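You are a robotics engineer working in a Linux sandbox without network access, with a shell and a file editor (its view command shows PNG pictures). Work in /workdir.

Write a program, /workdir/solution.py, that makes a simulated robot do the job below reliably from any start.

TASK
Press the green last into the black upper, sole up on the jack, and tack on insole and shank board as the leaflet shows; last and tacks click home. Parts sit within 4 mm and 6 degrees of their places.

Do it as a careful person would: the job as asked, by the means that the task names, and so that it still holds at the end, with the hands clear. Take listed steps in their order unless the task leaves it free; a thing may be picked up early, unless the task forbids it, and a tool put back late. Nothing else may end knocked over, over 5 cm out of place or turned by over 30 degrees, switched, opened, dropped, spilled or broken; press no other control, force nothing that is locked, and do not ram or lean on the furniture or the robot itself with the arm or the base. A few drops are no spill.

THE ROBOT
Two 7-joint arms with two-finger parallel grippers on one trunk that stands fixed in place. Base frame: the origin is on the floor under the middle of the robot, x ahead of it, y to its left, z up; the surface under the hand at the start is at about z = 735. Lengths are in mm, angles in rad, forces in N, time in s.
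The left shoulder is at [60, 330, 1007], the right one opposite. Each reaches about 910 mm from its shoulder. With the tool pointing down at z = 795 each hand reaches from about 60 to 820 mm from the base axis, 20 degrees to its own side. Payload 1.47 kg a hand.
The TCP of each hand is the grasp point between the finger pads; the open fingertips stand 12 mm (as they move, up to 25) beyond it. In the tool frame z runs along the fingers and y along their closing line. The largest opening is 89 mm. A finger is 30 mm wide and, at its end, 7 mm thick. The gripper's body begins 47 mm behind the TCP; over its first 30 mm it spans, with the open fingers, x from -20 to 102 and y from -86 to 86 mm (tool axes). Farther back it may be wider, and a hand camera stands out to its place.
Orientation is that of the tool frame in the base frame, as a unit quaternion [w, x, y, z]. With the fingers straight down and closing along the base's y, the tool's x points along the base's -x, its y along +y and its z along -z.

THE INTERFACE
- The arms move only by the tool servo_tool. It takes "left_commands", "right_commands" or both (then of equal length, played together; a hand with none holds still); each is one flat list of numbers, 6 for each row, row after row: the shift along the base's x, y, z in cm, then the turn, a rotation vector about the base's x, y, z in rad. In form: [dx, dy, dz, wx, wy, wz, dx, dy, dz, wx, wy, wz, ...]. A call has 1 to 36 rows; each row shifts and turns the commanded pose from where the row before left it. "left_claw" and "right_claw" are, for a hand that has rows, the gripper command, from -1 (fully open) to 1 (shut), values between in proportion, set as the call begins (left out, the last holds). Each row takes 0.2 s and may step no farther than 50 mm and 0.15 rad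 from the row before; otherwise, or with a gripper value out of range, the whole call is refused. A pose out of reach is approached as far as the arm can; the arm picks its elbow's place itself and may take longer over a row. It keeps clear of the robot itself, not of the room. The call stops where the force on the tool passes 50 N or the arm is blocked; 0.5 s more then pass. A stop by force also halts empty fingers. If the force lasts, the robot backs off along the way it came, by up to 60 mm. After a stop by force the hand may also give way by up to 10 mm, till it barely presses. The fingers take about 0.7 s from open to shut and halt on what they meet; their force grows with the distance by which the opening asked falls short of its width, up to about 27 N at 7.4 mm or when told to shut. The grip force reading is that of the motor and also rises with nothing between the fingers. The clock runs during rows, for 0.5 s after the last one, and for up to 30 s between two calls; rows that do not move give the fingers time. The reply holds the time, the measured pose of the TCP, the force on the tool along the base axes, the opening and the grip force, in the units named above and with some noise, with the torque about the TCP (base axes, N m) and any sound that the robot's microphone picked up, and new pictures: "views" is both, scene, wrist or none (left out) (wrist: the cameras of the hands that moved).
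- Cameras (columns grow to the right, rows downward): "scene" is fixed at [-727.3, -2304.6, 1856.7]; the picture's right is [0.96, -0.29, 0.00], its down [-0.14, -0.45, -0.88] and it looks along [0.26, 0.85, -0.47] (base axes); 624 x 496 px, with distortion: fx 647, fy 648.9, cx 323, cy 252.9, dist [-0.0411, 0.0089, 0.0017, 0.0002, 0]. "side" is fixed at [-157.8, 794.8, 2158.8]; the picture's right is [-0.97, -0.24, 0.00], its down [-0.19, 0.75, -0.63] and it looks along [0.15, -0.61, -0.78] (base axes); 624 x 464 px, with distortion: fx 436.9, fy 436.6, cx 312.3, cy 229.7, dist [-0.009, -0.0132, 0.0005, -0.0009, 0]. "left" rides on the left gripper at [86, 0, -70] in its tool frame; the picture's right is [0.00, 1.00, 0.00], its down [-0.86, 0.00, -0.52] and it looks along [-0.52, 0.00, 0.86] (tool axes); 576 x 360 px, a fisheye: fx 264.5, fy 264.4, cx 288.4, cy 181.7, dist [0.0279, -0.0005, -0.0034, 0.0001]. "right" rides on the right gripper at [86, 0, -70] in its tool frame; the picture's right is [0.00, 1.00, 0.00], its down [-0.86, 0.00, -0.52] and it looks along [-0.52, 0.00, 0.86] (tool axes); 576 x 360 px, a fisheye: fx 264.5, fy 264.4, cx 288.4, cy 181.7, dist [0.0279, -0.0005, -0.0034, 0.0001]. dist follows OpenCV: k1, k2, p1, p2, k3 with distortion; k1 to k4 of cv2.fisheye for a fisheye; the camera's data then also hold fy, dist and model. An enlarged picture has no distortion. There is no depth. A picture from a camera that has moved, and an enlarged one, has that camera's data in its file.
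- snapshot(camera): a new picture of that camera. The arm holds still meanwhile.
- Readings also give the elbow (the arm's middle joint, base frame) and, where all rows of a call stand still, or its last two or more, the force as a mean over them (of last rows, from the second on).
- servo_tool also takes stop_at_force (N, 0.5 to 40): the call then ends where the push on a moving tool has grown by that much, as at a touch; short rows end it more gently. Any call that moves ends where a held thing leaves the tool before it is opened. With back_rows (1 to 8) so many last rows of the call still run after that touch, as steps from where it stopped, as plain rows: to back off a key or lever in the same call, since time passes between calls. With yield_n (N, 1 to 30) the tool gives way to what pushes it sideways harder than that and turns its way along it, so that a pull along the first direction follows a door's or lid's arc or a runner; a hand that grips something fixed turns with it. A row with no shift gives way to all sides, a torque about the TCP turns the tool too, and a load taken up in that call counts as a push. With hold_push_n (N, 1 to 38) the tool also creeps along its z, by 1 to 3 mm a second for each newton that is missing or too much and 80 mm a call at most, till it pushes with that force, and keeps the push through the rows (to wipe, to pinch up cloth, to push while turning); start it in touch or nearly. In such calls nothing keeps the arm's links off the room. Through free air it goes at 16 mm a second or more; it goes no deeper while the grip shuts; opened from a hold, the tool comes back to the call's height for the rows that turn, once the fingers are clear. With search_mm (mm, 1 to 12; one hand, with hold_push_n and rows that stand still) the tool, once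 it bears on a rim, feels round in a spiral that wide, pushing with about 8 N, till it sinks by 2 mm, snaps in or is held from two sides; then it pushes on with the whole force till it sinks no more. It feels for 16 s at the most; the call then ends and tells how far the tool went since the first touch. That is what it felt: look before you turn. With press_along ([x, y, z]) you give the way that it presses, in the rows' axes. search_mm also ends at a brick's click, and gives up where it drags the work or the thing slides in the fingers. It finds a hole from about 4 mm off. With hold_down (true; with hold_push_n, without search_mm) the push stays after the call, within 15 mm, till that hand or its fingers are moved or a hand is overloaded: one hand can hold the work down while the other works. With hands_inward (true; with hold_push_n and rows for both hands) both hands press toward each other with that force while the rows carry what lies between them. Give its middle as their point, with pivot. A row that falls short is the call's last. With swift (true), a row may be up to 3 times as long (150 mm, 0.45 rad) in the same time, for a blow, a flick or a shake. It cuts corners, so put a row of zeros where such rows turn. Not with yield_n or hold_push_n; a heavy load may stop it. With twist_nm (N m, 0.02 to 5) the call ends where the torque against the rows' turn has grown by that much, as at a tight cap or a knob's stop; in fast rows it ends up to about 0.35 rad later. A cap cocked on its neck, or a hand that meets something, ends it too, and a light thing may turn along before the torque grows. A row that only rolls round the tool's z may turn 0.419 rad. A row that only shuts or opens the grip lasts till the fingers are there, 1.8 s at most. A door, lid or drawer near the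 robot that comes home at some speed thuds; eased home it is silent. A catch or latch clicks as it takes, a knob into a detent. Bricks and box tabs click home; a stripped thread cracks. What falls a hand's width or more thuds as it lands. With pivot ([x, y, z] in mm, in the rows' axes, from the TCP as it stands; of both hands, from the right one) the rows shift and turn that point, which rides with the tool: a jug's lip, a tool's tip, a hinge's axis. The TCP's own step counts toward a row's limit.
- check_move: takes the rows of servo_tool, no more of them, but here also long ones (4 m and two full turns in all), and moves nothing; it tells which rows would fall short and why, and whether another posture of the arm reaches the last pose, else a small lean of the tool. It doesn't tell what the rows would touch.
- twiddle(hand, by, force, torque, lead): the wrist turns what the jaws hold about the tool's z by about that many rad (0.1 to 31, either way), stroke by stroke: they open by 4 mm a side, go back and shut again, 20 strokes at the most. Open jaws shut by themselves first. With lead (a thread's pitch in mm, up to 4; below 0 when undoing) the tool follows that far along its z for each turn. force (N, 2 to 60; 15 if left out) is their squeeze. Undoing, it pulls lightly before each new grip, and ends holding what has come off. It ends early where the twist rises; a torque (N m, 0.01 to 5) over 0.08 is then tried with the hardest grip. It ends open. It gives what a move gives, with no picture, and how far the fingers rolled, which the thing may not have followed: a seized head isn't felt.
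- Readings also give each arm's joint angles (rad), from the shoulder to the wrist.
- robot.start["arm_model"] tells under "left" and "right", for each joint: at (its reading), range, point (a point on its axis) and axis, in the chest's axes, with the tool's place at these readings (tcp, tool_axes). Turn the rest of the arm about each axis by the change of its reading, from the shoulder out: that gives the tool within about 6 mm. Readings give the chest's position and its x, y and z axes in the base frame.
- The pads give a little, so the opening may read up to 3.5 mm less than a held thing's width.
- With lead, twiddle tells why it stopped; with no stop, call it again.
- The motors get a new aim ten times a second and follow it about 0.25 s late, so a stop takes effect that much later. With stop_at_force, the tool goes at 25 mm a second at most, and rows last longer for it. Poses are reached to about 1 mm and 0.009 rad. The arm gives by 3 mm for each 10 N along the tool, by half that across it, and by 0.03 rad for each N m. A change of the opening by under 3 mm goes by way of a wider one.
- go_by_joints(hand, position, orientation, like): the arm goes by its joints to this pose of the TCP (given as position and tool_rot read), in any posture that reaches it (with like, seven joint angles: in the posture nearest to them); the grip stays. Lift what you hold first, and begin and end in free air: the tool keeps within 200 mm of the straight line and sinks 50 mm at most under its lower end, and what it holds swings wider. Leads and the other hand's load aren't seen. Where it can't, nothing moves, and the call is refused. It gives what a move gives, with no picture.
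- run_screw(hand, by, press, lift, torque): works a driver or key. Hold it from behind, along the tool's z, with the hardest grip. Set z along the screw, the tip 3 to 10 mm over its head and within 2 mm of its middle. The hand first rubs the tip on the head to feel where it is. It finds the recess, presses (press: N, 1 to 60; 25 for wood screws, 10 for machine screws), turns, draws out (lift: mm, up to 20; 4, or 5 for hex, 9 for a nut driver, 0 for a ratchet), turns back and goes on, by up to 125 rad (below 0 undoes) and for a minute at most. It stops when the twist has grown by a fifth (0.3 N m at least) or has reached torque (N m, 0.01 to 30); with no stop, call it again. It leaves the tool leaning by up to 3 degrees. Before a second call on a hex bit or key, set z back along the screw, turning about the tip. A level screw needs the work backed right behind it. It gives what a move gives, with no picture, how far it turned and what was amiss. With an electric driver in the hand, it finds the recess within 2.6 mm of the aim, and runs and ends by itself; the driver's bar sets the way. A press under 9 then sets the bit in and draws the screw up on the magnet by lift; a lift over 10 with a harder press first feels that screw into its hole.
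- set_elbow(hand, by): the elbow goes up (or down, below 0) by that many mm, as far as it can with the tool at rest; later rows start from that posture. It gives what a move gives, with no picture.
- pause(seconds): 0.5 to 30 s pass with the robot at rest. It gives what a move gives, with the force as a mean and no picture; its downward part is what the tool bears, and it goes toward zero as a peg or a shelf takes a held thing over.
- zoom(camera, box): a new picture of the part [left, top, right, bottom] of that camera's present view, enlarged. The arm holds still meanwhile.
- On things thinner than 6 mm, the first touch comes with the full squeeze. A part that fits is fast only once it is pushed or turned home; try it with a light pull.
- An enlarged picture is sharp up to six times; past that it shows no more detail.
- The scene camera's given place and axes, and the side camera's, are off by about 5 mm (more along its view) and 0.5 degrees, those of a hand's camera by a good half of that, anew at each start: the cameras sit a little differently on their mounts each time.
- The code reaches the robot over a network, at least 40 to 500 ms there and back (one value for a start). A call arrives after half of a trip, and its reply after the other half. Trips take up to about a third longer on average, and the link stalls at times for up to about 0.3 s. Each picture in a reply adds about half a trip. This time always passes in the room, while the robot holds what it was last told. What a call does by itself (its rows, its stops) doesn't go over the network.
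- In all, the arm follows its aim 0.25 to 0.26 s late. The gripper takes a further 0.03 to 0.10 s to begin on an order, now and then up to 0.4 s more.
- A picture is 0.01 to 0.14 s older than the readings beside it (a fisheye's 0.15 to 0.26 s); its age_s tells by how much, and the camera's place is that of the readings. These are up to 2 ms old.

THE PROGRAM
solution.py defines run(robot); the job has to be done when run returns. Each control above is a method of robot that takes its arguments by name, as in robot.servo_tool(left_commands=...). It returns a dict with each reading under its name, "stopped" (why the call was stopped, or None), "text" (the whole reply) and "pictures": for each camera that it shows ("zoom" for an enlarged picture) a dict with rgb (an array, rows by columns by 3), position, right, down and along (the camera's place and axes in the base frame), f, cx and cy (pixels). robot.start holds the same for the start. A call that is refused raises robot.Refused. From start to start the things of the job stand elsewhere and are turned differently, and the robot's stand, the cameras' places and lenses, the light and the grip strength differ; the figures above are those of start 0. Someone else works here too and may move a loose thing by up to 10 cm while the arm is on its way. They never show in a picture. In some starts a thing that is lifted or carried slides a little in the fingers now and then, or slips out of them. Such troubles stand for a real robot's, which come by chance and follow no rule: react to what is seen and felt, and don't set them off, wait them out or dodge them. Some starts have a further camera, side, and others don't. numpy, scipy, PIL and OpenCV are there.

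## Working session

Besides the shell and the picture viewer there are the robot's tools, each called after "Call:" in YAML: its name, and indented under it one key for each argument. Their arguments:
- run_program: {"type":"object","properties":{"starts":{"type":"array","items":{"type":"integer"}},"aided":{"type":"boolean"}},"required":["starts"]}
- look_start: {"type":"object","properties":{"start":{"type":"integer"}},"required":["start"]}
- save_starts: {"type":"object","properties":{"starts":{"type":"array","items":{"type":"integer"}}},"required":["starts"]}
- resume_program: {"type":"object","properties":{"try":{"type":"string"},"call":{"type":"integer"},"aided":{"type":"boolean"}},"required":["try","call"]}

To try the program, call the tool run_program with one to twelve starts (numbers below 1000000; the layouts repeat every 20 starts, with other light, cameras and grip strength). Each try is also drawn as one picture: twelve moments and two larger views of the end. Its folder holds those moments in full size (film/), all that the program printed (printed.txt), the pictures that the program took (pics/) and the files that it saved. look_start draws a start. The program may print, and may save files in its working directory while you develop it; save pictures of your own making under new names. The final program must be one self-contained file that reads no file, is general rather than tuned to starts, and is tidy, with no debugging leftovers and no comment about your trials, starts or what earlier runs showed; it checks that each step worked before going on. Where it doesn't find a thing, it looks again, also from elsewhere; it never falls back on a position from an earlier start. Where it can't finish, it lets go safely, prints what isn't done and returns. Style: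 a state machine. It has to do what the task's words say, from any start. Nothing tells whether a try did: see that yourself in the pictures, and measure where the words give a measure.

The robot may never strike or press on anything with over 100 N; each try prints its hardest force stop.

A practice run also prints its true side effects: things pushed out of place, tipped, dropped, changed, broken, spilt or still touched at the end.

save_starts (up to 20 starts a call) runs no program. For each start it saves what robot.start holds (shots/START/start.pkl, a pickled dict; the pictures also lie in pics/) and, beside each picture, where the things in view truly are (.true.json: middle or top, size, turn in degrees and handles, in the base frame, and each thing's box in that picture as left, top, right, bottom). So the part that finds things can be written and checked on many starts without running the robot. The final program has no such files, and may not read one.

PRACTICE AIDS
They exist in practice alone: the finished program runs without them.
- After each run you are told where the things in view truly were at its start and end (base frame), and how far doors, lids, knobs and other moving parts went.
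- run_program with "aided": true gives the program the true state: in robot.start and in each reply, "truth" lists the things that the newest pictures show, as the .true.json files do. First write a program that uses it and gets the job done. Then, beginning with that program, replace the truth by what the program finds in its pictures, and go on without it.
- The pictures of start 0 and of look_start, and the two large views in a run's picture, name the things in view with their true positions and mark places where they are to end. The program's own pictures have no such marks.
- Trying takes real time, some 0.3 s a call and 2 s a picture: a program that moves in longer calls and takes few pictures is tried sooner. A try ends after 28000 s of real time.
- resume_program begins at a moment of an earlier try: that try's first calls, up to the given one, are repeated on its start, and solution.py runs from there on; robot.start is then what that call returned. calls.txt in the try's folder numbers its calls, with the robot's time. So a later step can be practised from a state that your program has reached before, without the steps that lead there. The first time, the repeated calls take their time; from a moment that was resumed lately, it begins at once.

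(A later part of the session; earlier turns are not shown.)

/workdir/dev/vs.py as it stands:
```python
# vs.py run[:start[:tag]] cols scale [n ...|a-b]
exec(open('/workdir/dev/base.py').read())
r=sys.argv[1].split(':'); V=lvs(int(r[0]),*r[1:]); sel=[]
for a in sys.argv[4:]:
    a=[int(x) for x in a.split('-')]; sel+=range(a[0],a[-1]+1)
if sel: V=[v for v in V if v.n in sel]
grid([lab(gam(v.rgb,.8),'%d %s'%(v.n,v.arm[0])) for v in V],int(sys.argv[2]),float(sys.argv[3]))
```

```bash
cd /workdir; sed -n '/PICK_SHEET shank/,/^279 t/p' runs/047_start48/log.txt | cut -c1-170 | head -24; echo ....20; sed -n '/^4[67][0-9] t.*FIND/,/^5[0-9][0-9] t/p' runs/047_start20/log.txt | cut -c1-160 | head -20; grep -n "left the tool" -B4 runs/047_start20/log.txt | cut -c1-140 | sed -n 7,30p; echo ....10; sed -n '/PRESS_LAST/,/pin does not/p' runs/047_start10/log.txt | grep -v "truth\|carried" | cut -c1-130 | tail -56; python dev/vs.py 47:48 6 0.33 246-279; grep -n "def sight_holes" -A48 src/24*
```

```text
240 t480 PICK_SHEET shank board
   [248] fit_holes n4 [413.2 -34.3 751.8] r[ 0.  -0.   1.2] miss [0.3 0.3 0.2 0.1]
   [258] take right [360.7 -35.5 769.3] gap 44.1 asked 39.0
   truth shank board [364.0, -35.0, 750.0] 1.0 0
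260 t513 LAY_SHEET shank board
   [268] fit_holes n2 None miss None
>> LAY_SHEET: the shank board cannot be made out in the hand
268 t523 RECOVER shank board
271 t530 LAY_SHEET shank board
   [279] fit_holes n2 None miss None
>> LAY_SHEET: the shank board cannot be made out in the hand
279 t537 RECOVER shank board
....20
472 t808 FIND_TACK waist tack
   [481] fit_tack head [512.6 227.2 741.7] az -180 el -1
481 t822 PICK_TACK waist tack
   [491] touch [520.7 226.5 760.4]
   [493] take left [520.7 226.4 760.4] gap 12.2 asked 0.0
   [495] stopped in row 7 (left hand): the held thing left the tool; the commanded pose is now the measured one
>> PICK_TACK: the left arm did not get where it should (stopped in row 7 (left hand): the held thing left the tool; the commanded pose is now the measured one)
495 t845 RECOVER waist tack
497 t847 FIND_TACK waist tack
   [527] fit_tack head [561.3 222.7 741.3] az -2 el 1
527 t889 PICK_TACK waist tack
52:>> PICK_SHOE: the left arm did not get where it should (stopped in row 5 (left hand): the held thing left the tool; the commanded pose is
--
111-366 t627 PICK_TACK waist tack
112-   [373] touch [487.7 207.4 760.2]
113-   [375] take left [487.7 207.4 760.2] gap 12.1 asked 0.0
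114-376 t647 MOVE_TACK waist tack
115:   [378] stopped in row 7 (left hand): the held thing left the tool; the commanded pose is now the measured one heard: thud
116:>> MOVE_TACK: the left arm was stopped on its way (stopped in row 7 (left hand): the held thing left the tool; the commanded pose is now
--
120-408 t697 PICK_TACK waist tack
121-   [415] touch [ 765.6 -180.1  760.3]
122-   [417] take right [ 765.7 -180.   761.4] gap 12.6 asked 0.0
123-419 t716 DRIVE_TACK waist tack
124:   [420] stopped in row 17 (right hand): the held thing left the tool; the commanded pose is now the measured one
125:>> DRIVE_TACK: the right arm was stopped on its way (stopped in row 17 (right hand): the held thing left the tool; the commanded pose is
--
136-   [481] fit_tack head [512.6 227.2 741.7] az -180 el -1
137-481 t822 PICK_TACK waist tack
138-   [491] touch [520.7 226.5 760.4]
139-   [493] take left [520.7 226.4 760.4] gap 12.2 asked 0.0
140:   [495] stopped in row 7 (left hand): the held thing left the tool; the commanded pose is now the measured one
141:>> PICK_TACK: the left arm did not get where it should (stopped in row 7 (left hand): the held thing left the tool; the commanded pose i
....10
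   [209] fit_holes n6 [460.9 105.9 859.6] r[ 0.1 -0.1  0.2] miss [0.1 0.1 0.2 0.2 0.3 0. ]
>> done: last
209 t354 PICK_SHEET insole
   [217] fit_holes n6 [450.1 -29.7 751.6] r[-0.  -0.2 -0.1] miss [0.1 0.  0.  0.  0.  0. ]
   [227] take right [396.8 -28.3 768. ] gap 54.0 asked 47.8
229 t385 LAY_SHEET insole
   [236] fit_holes n5 [458.1 102.3 878.8] r[ 0.   0.1 -2.7] miss [0.  0.1 0.  0.2 0.1]
   [241] fit_holes n5 [460.9 105.8 866.2] r[ 0.3 -0.   0.1] miss [0.  0.1 0.1 0.1 0.1]
245 t398 CHECK_SHEET insole
   [252] fit_holes n6 [460.7 105.8 861.8] r[ 0.1 -0.2  0.1] miss [0.5 0.2 0.6 0.1 0.6 0.1]
>> done: insole
252 t407 PICK_SHEET shank board
   [260] fit_holes n4 [ 445.1 -119.9  751.6] r[-0.   0.2  0. ] miss [0.1 0.1 0.1 0. ]
   [270] take right [ 392.3 -118.9  770.3] gap 44.5 asked 39.0
272 t438 LAY_SHEET shank board
   [279] fit_holes n4 [460.8 106.2 883.5] r[ 0.2 -0.3 -0.1] miss [0.1 0.1 0.2 0.1]
   [287] fit_holes n4 [461.1 105.4 870. ] r[ 0.2 -0.4  0. ] miss [0.1 0.2 0.3 0.1]
291 t454 CHECK_SHEET shank board
   [298] fit_holes n4 [461.6 105.2 865.4] r[ 0.1 -0.1  0.5] miss [0.1 0.  0.1 0. ]
>> done: shank board
298 t463 FIND_TACK waist tack
   [306] fit_tack head [587.6 210.5 741.1] az 179 el 1
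306 t474 PICK_TACK waist tack
   [314] touch [586.6 210.5 764. ]
   [316] take left [587.  210.3 765. ] gap 12.4 asked 0.0
317 t492 MOVE_TACK waist tack
   [323] touch [606.9 260.6 765.1]
326 t513 FIND_TACK waist tack
   [335] fit_tack head [606.8 259.  740.9] az 135 el 1
335 t524 PICK_TACK waist tack
   [342] touch [613.1 252.2 760.3]
   [344] take left [613.2 252.3 760.3] gap 12.0 asked 0.0
346 t541 DRIVE_TACK waist tack
   [353] fit_held_tack tip [461.4 107.  872.5] in tool [-34.2  -0.3  17.8] askew 2.5
   [353] triangulate [462.2 105.3 865.2]
   [359] fit_held_tack tip [460.9 105.3 871.4] in tool [-34.2   0.1  18.1] askew 2.1
   [359] triangulate [462.1 105.4 865.1]
   [360] touch [461.  124.5 883.8] heard: snap
363 t564 PRESS_TACK waist tack
>> done: waist tack
364 t565 FIND_TACK heel tack
   [374] fit_tack head [ 641.7 -111.   740.9] az 163 el 0
374 t585 PICK_TACK heel tack
   [381] touch [ 650.1 -114.6  760.1]
   [383] take right [ 650.1 -114.6  760.2] gap 12.6 asked 0.0
385 t603 DRIVE_TACK heel tack
   [393] fit_held_tack tip [365.9 104.1 873.6] in tool [-33.2   0.1  18.1] askew 0.1
   [393] triangulate [365.7 103.8 865.6]
   [394] touch [363.9  85.3 899.4]
   [398] touch [366.6  87.8 899.3]
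   [403] touch [363.9  87.1 899.3]
   [409] touch [368.   86.1 899.5]
   [415] touch [364.   84.4 896.7]
   [421] touch [367.   84.7 899.5]
   [426] touch [365.3  84.5 899.7]
>> DRIVE_TACK: the pin does not find its hole
```

View /workdir/tmp/m.png

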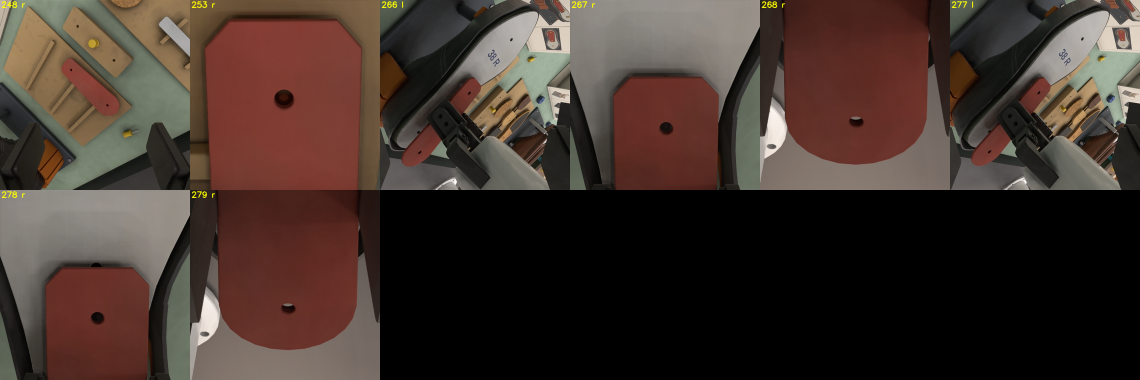

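```bash
cd /workdir && wc -l src/* && grep -n "def sight_holes\|def find_hole\|def fit_holes\|def lay_sheet\|def beside\|def carry_low" src/*
```

```text
   149 src/10_geometry.py
   156 src/20_shapes.py
   184 src/21_sight.py
    39 src/22b_obstacles.py
    50 src/22c_tables.py
    50 src/22d_hand.py
   110 src/23_parts.py
   221 src/24_finding.py
   369 src/30_arm.py
    30 src/35_cell.py
    50 src/38_grips.py
   848 src/40_job.py
  2256 total
src/21_sight.py:114:def find_hole(view, point, leeway=3.0, radius=2.0):
src/21_sight.py:153:def sight_holes(views, pose, holes, leeway):
src/21_sight.py:159:def fit_holes(sightings, pose, least, rise, tilt):
src/30_arm.py:305:    def carry_low(self, goal):
src/30_arm.py:360:    def beside(self, tilt):
src/40_job.py:502:    def lay_sheet(self):
```

```bash
cd /workdir && cat src/40_job.py | sed -n 1,420p
```

```text
# ---------------------------------------------------------------- the job

State = enum.Enum("State", """SURVEY CALIBRATE NEXT PICK_SHOE TURN_SHOE SEAT_SHOE CHECK_JACK PRESS_LAST
                              PICK_SHEET SLIDE_SHEET LAY_SHEET CHECK_SHEET
                              FIND_TACK PICK_TACK MOVE_TACK DRIVE_TACK PRESS_TACK INSPECT RECOVER GIVE_UP DONE""")

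STRAYS = Tack("clearing of the jack", 0, 0)  # tacks that lie where the shoe would cover them are first laid aside
PARTS = (UPPER, LAST, INSOLE, SHANK, *TACKS)
ABOVE = [(0, 0), (12, 180), (25, 180)]
PATIENCE = 10  # troubles with one part before giving up
LATEST = 2700  # seconds after which nothing is tried anew


class Job:
    """Each state is a method that returns the next state, or raises Trouble, which leads to RECOVER."""

    def __init__(self, robot):
        self.cell = Cell(robot)
        self.left, self.right = self.cell.arms
        self.blocks = self.cell.blocks
        self.todo = [STRAYS, *PARTS]
        self.troubles = collections.Counter()
        self.uncalibrated = [self.right, self.left]
        self.views, self.heads, self.seen = [], [], {}
        self.rounds = self.offers = 0
        self.jack = self.jack_view = self.plan = self.seat = self.tack = None

    def run(self):
        state = State.SURVEY
        while state is not State.DONE:
            try:
                state = getattr(self, state.name.lower())()
            except Exception as trouble:  # whatever goes wrong, the hands must end up safe
                print(f"{state.name}: {trouble}")
                state = State.DONE if state is State.GIVE_UP else State.RECOVER

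    @property
    def part(self):
        return self.todo[0] if self.todo else None

    @property
    def holder(self):
        return next((arm for arm in self.cell.arms if arm.grip), None)

    @property
    def worker(self):
        """The arm that works at the jack: the right one, on the side of the sheets, if it reaches there with ease."""
        tool = Pose(self.jack @ [-30, 0, 220], DOWNWARD)
        return self.right if self.right.posture(tool) is not None else self.left

    @property
    def placed(self):
        """The parts that are on the jack once the present one is."""
        return [part for part in PARTS if part not in self.todo[1:]]

    @property
    def latches(self):
        """How many things should have clicked home by the end of the present step."""
        return sum(part is LAST or part in TACKS for part in self.placed)

    def finished(self):
        print(f"done: {self.todo.pop(0).name}")
        return State.NEXT

    def next(self):
        if self.jack is None:
            return State.SURVEY
        if self.uncalibrated:
            return State.CALIBRATE
        if self.part is None:
            return State.INSPECT
        return {Shoe: State.PICK_SHOE, Sheet: State.PICK_SHEET, Tack: State.FIND_TACK}[type(self.part)]

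    # -- looking round

    def look_round(self):
        """Wide views of the bench, from other places each time."""
        shift = np.array([(0, 0, 0), (-70, 50, 0), (50, -60, 0)][self.rounds % 3])
        self.rounds, views = self.rounds + 1, []
        for arm in self.cell.arms:
            arm.park()
            arm.claw(OPEN)
        for arm, places in ((self.left, ((450, 400, 0), (680, 280, 25), (480, 170, 0))),
                            (self.right, ((450, -280, 0), (680, -120, 25), (480, -30, 0)))):
            targets = [(shift + [x, y, BENCH], [(tilt, 180), (tilt + 15, 180)]) for x, y, tilt in places]
            own = [arm.picture(target, 400) for target, directions in targets if arm.aim(target, 400, directions)]
            arm.park()
            for view in own:
                arm.mat = view.mat = mat_tones(own)
            views += own
        self.views, self.plan = views, Plan(views, np.array([560, 0, BENCH]), 620, 4.0)
        self.spot_heads()

    def spot_heads(self):
        """Notes the spots in the wide views that may be tacks, but not those printed on a leaflet."""
        spots = []
        for view in self.views:
            for pixel, mask in find_heads(view, BENCH):
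                spot, around = self.under(view, pixel), cv2.dilate(np.uint8(mask), disc(10)) > mask
                if paint(view, "mat")[around].mean() > 0.4 or not any(b.shades(spot) for b in self.blocks["leaflets"]):
                    spots.append((np.linalg.norm(pixel - view.centre), spot))
        self.heads = []
        for _, spot in sorted(spots, key=first):
            if all(np.linalg.norm(spot - other) > 15 for other in self.heads):
                self.heads.append(spot)

    def under(self, view, pixel):
        """Where the head of a tack is that shows at this pixel: on the shoe's sole or else on the bench."""
        if self.seat is not None:
            spot = view.on_plane(pixel, self.seat.p + 11 * Z)
            if cv2.pointPolygonTest(np.float32(INSOLE.outline), tuple((self.seat.inv @ spot)[:2]), True) > -6:
                return spot
        return view.on_plane(pixel, (BENCH + 10) * Z)

    def leads(self, pattern, level, least):
        """The poses on the bench at which the wide views show something like the pattern, best first."""
        if not self.views:
            self.look_round()
        found = [pattern.search(view, view.on_plane(view.centre, level * Z), 320) for view in self.views]
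        poses = []
        for score, pose in sorted(found, key=first, reverse=True):
            if score > least and self.plan.inset(pose.p) > -15 and all(pose.off(other)[0] > 40 for other in poses):
                poses.append(pose)
        return poses

    def places(self, part):
        """Where to look for a shoe or a sheet: first where it was last seen, then by the wide views."""
        if part in self.seen:
            yield self.seen.pop(part)
        if isinstance(part, Sheet):
            yield from self.leads(part.pattern, BENCH + RAILS + THICK, 0.55)
        else:
            yield from (pose for pose in self.leads(part.pattern, BENCH, 0.3) if pose.off(self.jack)[0] > 45)
        if self.troubles[part]:
            yield self.seat @ part.on_seat if isinstance(part, Sheet) else self.jack @ SHOE_ON_JACK

    def survey(self):
        """Finds the jack and what stands in the arms' way. Till then the bench is taken to be full of things."""
        self.blocks["bench"] = [Block(Pose(), (150, 1100), (-1000, 1000), (0, BENCH + 90))]
        self.blocks["leaflets"] = [Block(Pose(BENCH * Z), (540, 1100), (-1000, 1000), (0, 270), LEAN)]
        for rough in self.leads(JACK, BENCH, 0.45):
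            self.blocks["leaflets"] = self.plan.leaflets(rough.p[0] + 130) or self.blocks["leaflets"]
            view = self.left.look(rough.p, 170, 300, ABOVE)[0]
            score, jack = JACK.search(view, rough.p, 25, heading(rough.R[:, 0]), 12)
            if score > 0.55:
                break
        else:
            raise Trouble("the jack is not in sight")
        self.jack, self.jack_view = jack, view
        self.blocks.update(jack_blocks(jack))
        self.spot_heads()
        for shoe in (UPPER, LAST):
            for rough in itertools.islice(self.places(shoe), 1):
                self.seen[shoe] = rough
                self.blocks[shoe] = shoe.blocks(shoe.resting(rough.p, heading(rough.R[:, 0]), 180))
        self.blocks["bench"] = [Block(Pose(), (150, 1100), (-1000, 1000), (0, BENCH + 25))]
        self.left.park()
        return State.NEXT

    def calibrate(self):
        """Learns how a camera sits on its hand, from the holes of the two sheets seen from many sides."""
        arm, sheets = self.uncalibrated[0], {}
        for sheet in (INSOLE, SHANK):
            for rough in itertools.islice(self.places(sheet), 1):
                self.seen[sheet], sheets[sheet] = rough, []
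        if INSOLE not in sheets:
            raise Trouble("the insole is not in sight")
        target = self.seen[INSOLE] @ [-10, -35, 0]
        for tilt, azimuth, distance, roll in ((0, 0, 300, 0), (35, 90, 240, 0), (30, 135, 240, 70), (35, 180, 240, -60),
                                              (30, -90, 240, 0), (0, 0, 200, 0), (25, 0, 240, 0)):
            directions = [(tilt, azimuth * arm.side), (tilt - 12, azimuth * arm.side)]
            if arm.aim(target, distance, directions, rolls=arm.side * np.array([roll, roll / 2, 30, -30])):
                view = arm.picture(target, 125)
                for sheet, sightings in sheets.items():
                    rough = self.seen[sheet]
                    score, pose = sheet.pattern.best(view, rough.p, 20, 1.5, [heading(rough.R[:, 0])])
                    sightings += sight_holes([view], pose, sheet.holes, 5) if score > 0.55 else []
        arm.park()
        sheets = {sheet: sightings for sheet, sightings in sheets.items() if len(sightings) >= 3 * len(sheet.holes)}
        if INSOLE not in sheets:
            raise Trouble("the insole's holes were seen too seldom")
        mount, miss = fit_mount(list(sheets.values()), [self.seen[sheet] for sheet in sheets])
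        if miss > 0.5:
            raise Trouble(f"the views of the {arm.name} camera do not agree")
        self.uncalibrated.pop(0).mount = mount
        if arm is self.left:
            self.jack_view.pose = self.jack_view.given @ mount
            self.jack = JACK.search(self.jack_view, self.jack.p, 12, heading(self.jack.R[:, 0]), 6)[1]
            self.blocks.update(jack_blocks(self.jack))
        return State.NEXT

    # -- upper and last

    def find_shoe(self, shoe):
        for rough in self.places(shoe):
            arm = self.cell.nearer(rough.p)[0]
            arm.other.park()
            near = np.r_[rough.p[:2], max(BENCH + 40, rough.p[2] - 40)]
            views = arm.look(near, 170, 310, ABOVE, arm.beside(40), [(40, 180), (28, 180), (30, 0)])
            attitudes = [turn(Z, heading(rough.R[:, 0]) + yaw) for yaw in (0, 15, -15, 180, 195, 165)]
            guesses = rough, shoe.pattern.search(views[0], np.r_[rough.p[:2], BENCH], 50)[1]
            fits = [fit_shape(shoe.solid, views, guess, [8, 8, 8, 6, 6, 6]) for guess in guesses]
            agree, pose = max(fit_loose_shoe(shoe, views, near, attitudes), *fits, key=first)
            if agree > 0.52:
                self.blocks[shoe] = shoe.blocks(pose)
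                return pose
        raise Trouble(f"the {shoe.name} is not where it was seen")

    def measure_shoe(self, arm, *tilts):
        """Fits the shoe in a hand to views from the other one, of which the first shows its profile."""
        shoe, held = arm.grip.part, arm.grip.held
        views = arm.other.look(arm.pose @ held @ shoe.solid.middle, 165, 300, *map(arm.other.beside, tilts))
        swung = [arm.pose @ Pose(R=turn(Y, swing)) @ held for swing in range(-78, 79, 6)]
        guesses = arm.pose @ held, max(match_shoe(shoe, views[0], swung, 25), key=first)[1]
        agree, pose = max((fit_shape(shoe.solid, views, guess, [8, 8, 8, 5, 5, 5]) for guess in guesses), key=first)
        if agree < 0.6:
            agree, pose = fit_loose_shoe(shoe, views, pose @ shoe.solid.middle, [pose.R for pose in swung[3::4]])
        if agree < 0.55 or len(views) < 2:
            raise Trouble(f"the {shoe.name} cannot be made out in the {arm.name} hand")
        arm.grip = arm.grip._replace(held=arm.pose.inv @ pose)

    def seating(self, arm, held, tips=(0,)):
        """The tool's pose that puts a held shoe on the jack, tipped by the first of these angles in reach; or None."""
        for tip in tips:
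            tool = self.jack @ SHOE_ON_JACK @ Pose(40 * Z, turn(Y, tip)) @ Pose(-40 * Z) @ held.inv
            if all(arm.posture(tool.shifted(height * Z)) is not None for height in (120, 0)):
                return tool
        return None

    def sole_grips(self, arm, shoe):
        """The grips by the sole with which the arm can put the shoe on the jack, even if it tips in the fingers."""
        return (grip for grip in shoe.sole_grips if all(self.seating(arm, grip.inv, [tip]) for tip in (-6, 6)))

    def shoe_ways(self, shoe, pose):
        """The arms and tool poses that come at the shoe from above, best first, and the pose that they give it."""
        grips = list(itertools.product(self.cell.arms, shoe.other_grips))
        if pose.R[2, 2] < 0:
            grips += [(arm, grip) for arm in self.cell.nearer(pose.p) for grip in self.sole_grips(arm, shoe)]
        ways = []
        for roll, (arm, grip) in itertools.product((0, 18, -18, 28, -28), grips):
            rolled = pose @ Pose(30 * Z, turn(X, roll)) @ Pose(-30 * Z)
            slant = angle((rolled @ grip).R[:, 2], -Z)
            if slant < 55:
                ways.append(((slant + 1.5 * abs(roll)) // 20, (arm, rolled @ grip, rolled)))
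        return [way for _, way in sorted(ways, key=first)]

    def confirm_shoe(self, arm, pose):
        """Sees that the shoe still lies as it did when the hand set out for it."""
        view = arm.picture(pose.p, 170)
        agree, now = fit_shape(self.part.solid, [view], pose, [4, 4, 0.3, 0.3, 0.3, 3], reach=(8, 4, 3))
        if agree < 0.45 or now.off(pose)[0] > 6:
            raise Trouble(f"the {self.part.name} has been moved")

    def shoe_way(self, shoe, pose):
        """The first of the ways for which there is room, with the widest opening that has room."""
        for (arm, tool, rolled), spare in itertools.product(self.shoe_ways(shoe, pose), (OPEN, 20, 9)):
            opening = int(min(shoe.span(tool.inv @ pose) + spare, OPEN))
            points = tool @ hand_points(opening)
            room = min(self.cell.distance(points, (shoe, "bench")).min() + 4, points[:, 2].min() - BENCH)
            joints = arm.posture(tool @ Pose(-70 * Z)) if room > 2 else None
            if joints is not None and arm.follow([tool], joints):
                return arm, tool, rolled, opening
        raise Trouble(f"the fingers cannot get at the {shoe.name}")

    def pick_shoe(self):
        """Takes the shoe however it lies. Unless that is by the sole, it has to be turned over."""
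        shoe = self.part
        pose = self.find_shoe(shoe)
        arm, tool, rolled, opening = self.shoe_way(shoe, pose)
        arm.other.park()
        arm.claw(opening)
        arm.travel(tool @ Pose(-70 * Z))
        self.confirm_shoe(arm, pose)
        if arm.feel(tool, 6, step=8):
            raise Trouble(f"the fingers met something on their way to the {shoe.name}")
        self.confirm_shoe(arm, pose)
        arm.take(shoe, rolled, 0)
        del self.blocks[shoe]
        self.offers = 0
        self.lift_shoe(arm)
        return self.with_shoe(arm)

    def lift_shoe(self, arm):
        """A shoe from near the bench's end is kept low till it is further in, so that it cannot fall over the edge."""
        arm.rise(28)
        inward = (self.jack.p + 160 * Y - arm.pose @ arm.grip.held @ self.part.solid.middle) * [1, 1, 0]
        way = arm.line(arm.pose.shifted(inward))
        room = min(self.cell.distance(tool @ arm.skin(3), ["bench"]).min() for tool in way)
        if inward[1] < -15 and room > 15 and arm.follow(way, arm.joints):
            arm.glide(way[-1], step=20)
        arm.rise(np.clip(930 - arm.pose.p[2], 42, 92))

    def with_shoe(self, arm):
        return State.SEAT_SHOE if arm.grip.held.R[2, 2] > 0.5 else State.TURN_SHOE

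    def handovers(self, giver, shoe):
        """Where the shoe can be held out, beside the jack and well inside the bench, with a grip for the other hand."""
        side, held, taker = giver.side, giver.grip.held, giver.other
        grips, parked = list(self.sole_grips(taker, shoe)), giver.posture(giver.home)
        attitudes = [turn(X, roll * side) @ turn(Z, yaw) @ DOWNWARD for roll in (90, 0, 40) for yaw in (0, 180)]
        attitudes = [R for R in attitudes if (R @ held.R[2])[1] * side < -0.3]

        def has_room(tool, opposite):
            joints = taker.posture(tool)
            return joints is not None and taker.clearance(joints, opposite) > 8

        for up, aside, ahead, R in itertools.product((230, 260), (140, 80, 200, 0), (0, -60, 50, -120), attitudes):
            offer = Pose(self.jack.p + [ahead, aside * side, up] - R @ shoe.solid.middle, R)
            offering = giver.reaches(offer @ held.inv, 20)
            if offering is None or not giver.follow([offer @ held.inv @ Pose(-110 * Z)], offering):
                continue
            for grip in grips:
                if has_room(offer @ grip, parked) and has_room(offer @ grip @ Pose(-90 * Z), offering):
                    yield offer, grip
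                    break

    def turn_shoe(self):
        """One hand holds the shoe out, and the other one takes it by the sole; at another place if that has failed."""
        shoe, giver = self.part, self.holder
        taker, source = giver.other, giver.grip.source
        self.offers += 1
        handovers = list(itertools.islice(self.handovers(giver, shoe), self.offers))
        if not handovers:
            raise Trouble(f"there is no room to turn the {shoe.name} over")
        offer, grip = handovers[-1]
        upright = giver.pose.shifted((offer.p - giver.pose.p) * [1, 1, 0] + 35 * giver.side * Y)
        if giver.pose.R[2, 2] < -0.7 and giver.reaches(upright, 20) is not None:
            giver.carry(upright)
        giver.carry(offer @ giver.grip.held.inv)
        taker.claw(OPEN)
        self.measure_shoe(giver, 25, 75)
        if self.with_shoe(giver) is State.SEAT_SHOE:
            taker.park()
            return State.SEAT_SHOE
        if (giver.pose @ giver.grip.held).off(offer)[1] > 5:
            giver.carry(offer @ giver.grip.held.inv)
        pose = giver.pose @ giver.grip.held
        taker.travel(pose @ grip @ Pose(-80 * Z))
        if taker.feel(pose @ grip, 6, step=8):
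            raise Trouble(f"the {taker.name} hand met the {shoe.name} too soon")
        taker.take(shoe, pose, 0, source)
        giver.release(OPEN)
        giver.glide(giver.pose @ Pose(-110 * Z), step=25)
        giver.park()
        return State.SEAT_SHOE

    def seat_shoe(self):
        """Lowers the upper onto the jack, or the last into the upper till the fingers meet its rim."""
        shoe, arm = self.part, self.holder

        def seating():
            tool = self.seating(arm, arm.grip.held, (0, 5, -5, 10, -10, 15, -15, 22, -22))
            if tool is None:
                raise Trouble(f"the {shoe.name} cannot be held level over the jack")
            return tool

        arm.carry(seating().shifted(120 * Z))
        self.measure_shoe(arm, 80, 50)
        tool = seating()
        sideways = abs(tool.R[1, 2]) > 0.25  # as with an upper that is pinched by one wall
        if sideways:
            arm.other.park()
        arm.glide(tool.shifted(110 * Z), step=15, swing=0.06)
        allowed = (8 if shoe is UPPER else 34) + angle((tool @ arm.grip.held).R[:, 2], -Z)
        for aside in (0 * Y, -arm.side * Y, arm.side * Y, X, -X):
            arm.trim(tool.shifted(3.5 * aside + (arm.pose.p[2] - tool.p[2]) * Z))
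            arm.feel(tool.shifted(3.5 * aside - 4 * Z), 4, step=6)
            short = arm.pose.p[2] - tool.p[2]
            if short < allowed:
                break
            arm.rise(8)
        else:
            raise Trouble(f"the {shoe.name} met something {short:.0f} mm over its seat")
        arm.release(arm.gap + 26)
        self.blocks["shoe"] = UPPER.blocks(self.jack @ SHOE_ON_JACK)
        arm.glide(arm.pose @ Pose(-70 * Z), step=20)
        if sideways:
            arm.rise(80)
        return State.CHECK_JACK if shoe is UPPER else State.PRESS_LAST

    def check_jack(self):
        """Sees what is on the jack by now. A last that fell may have landed in the upper, or knocked it off."""
        goal = self.jack @ SHOE_ON_JACK
        self.right.park()
        self.left.claw(OPEN)
        views = self.left.look(goal @ [0, 0, 30], 165, 300, self.left.beside(55), ABOVE)
        agree, pose = fit_shape(UPPER.solid, views, goal, [5, 5, 3, 3, 3, 3])
        if agree < 0.55:
            perched = (goal.shifted(15 * way + 10 * Z) for way in (X, -X, Y, -Y))
            fits = (fit_shape(UPPER.solid, views, guess, [8, 8, 8, 6, 6, 6]) for guess in perched)
            agree, pose = max(fits, key=first)
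        if agree < 0.55 or max(pose.off(goal)) > 6:
            self.blocks[UPPER] = self.blocks.get(UPPER, []) + [Block(self.jack, (-150, 150), (-70, 70), (0, 150))]
            self.seen.update({UPPER: pose} if agree > 0.55 else {})
            if self.blocks.pop("shoe", None):
                self.todo = [UPPER] + [part for part in self.todo if part is not UPPER]
                raise Trouble("the upper does not sit on the jack")
            return State.PICK_SHOE
        self.blocks.pop(UPPER, None)
        self.blocks["shoe"] = UPPER.blocks(goal)
        if self.part is UPPER:
            return self.finished()
        self.left.park()
        return State.PRESS_LAST if self.measure_holes(LAST_HOLES, self.jack @ SEAT_ON_JACK) else State.PICK_SHOE

    def measure_holes(self, holes, pose):
        """The pose of the last or of a sheet on it, by its holes as seen from above and from the side; or None."""
        target, arm = pose @ [-10, 0, 0], self.worker
        views = arm.look(target, 105, 220, ABOVE) + arm.other.look(target, 105, 260, arm.other.beside(50))
        return fit_holes(sight_holes(views, pose, holes, 9), pose, len(holes) + 1, rise=4, tilt=1.5)

    def press_home(self, seat):
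        """Presses with shut fingers on the tacks and on the sole, till all that should have clicked home has."""
        sole = THICK * sum(isinstance(part, Sheet) for part in self.placed)
        spots = [tack.hole + HEAD * Z for tack in TACKS[::-1] if tack in self.placed]
        for spot in spots + [np.array([x, 0, sole]) for x in (-47, -66, 40, -66)]:
            if self.cell.clicks >= self.latches:
                break
```

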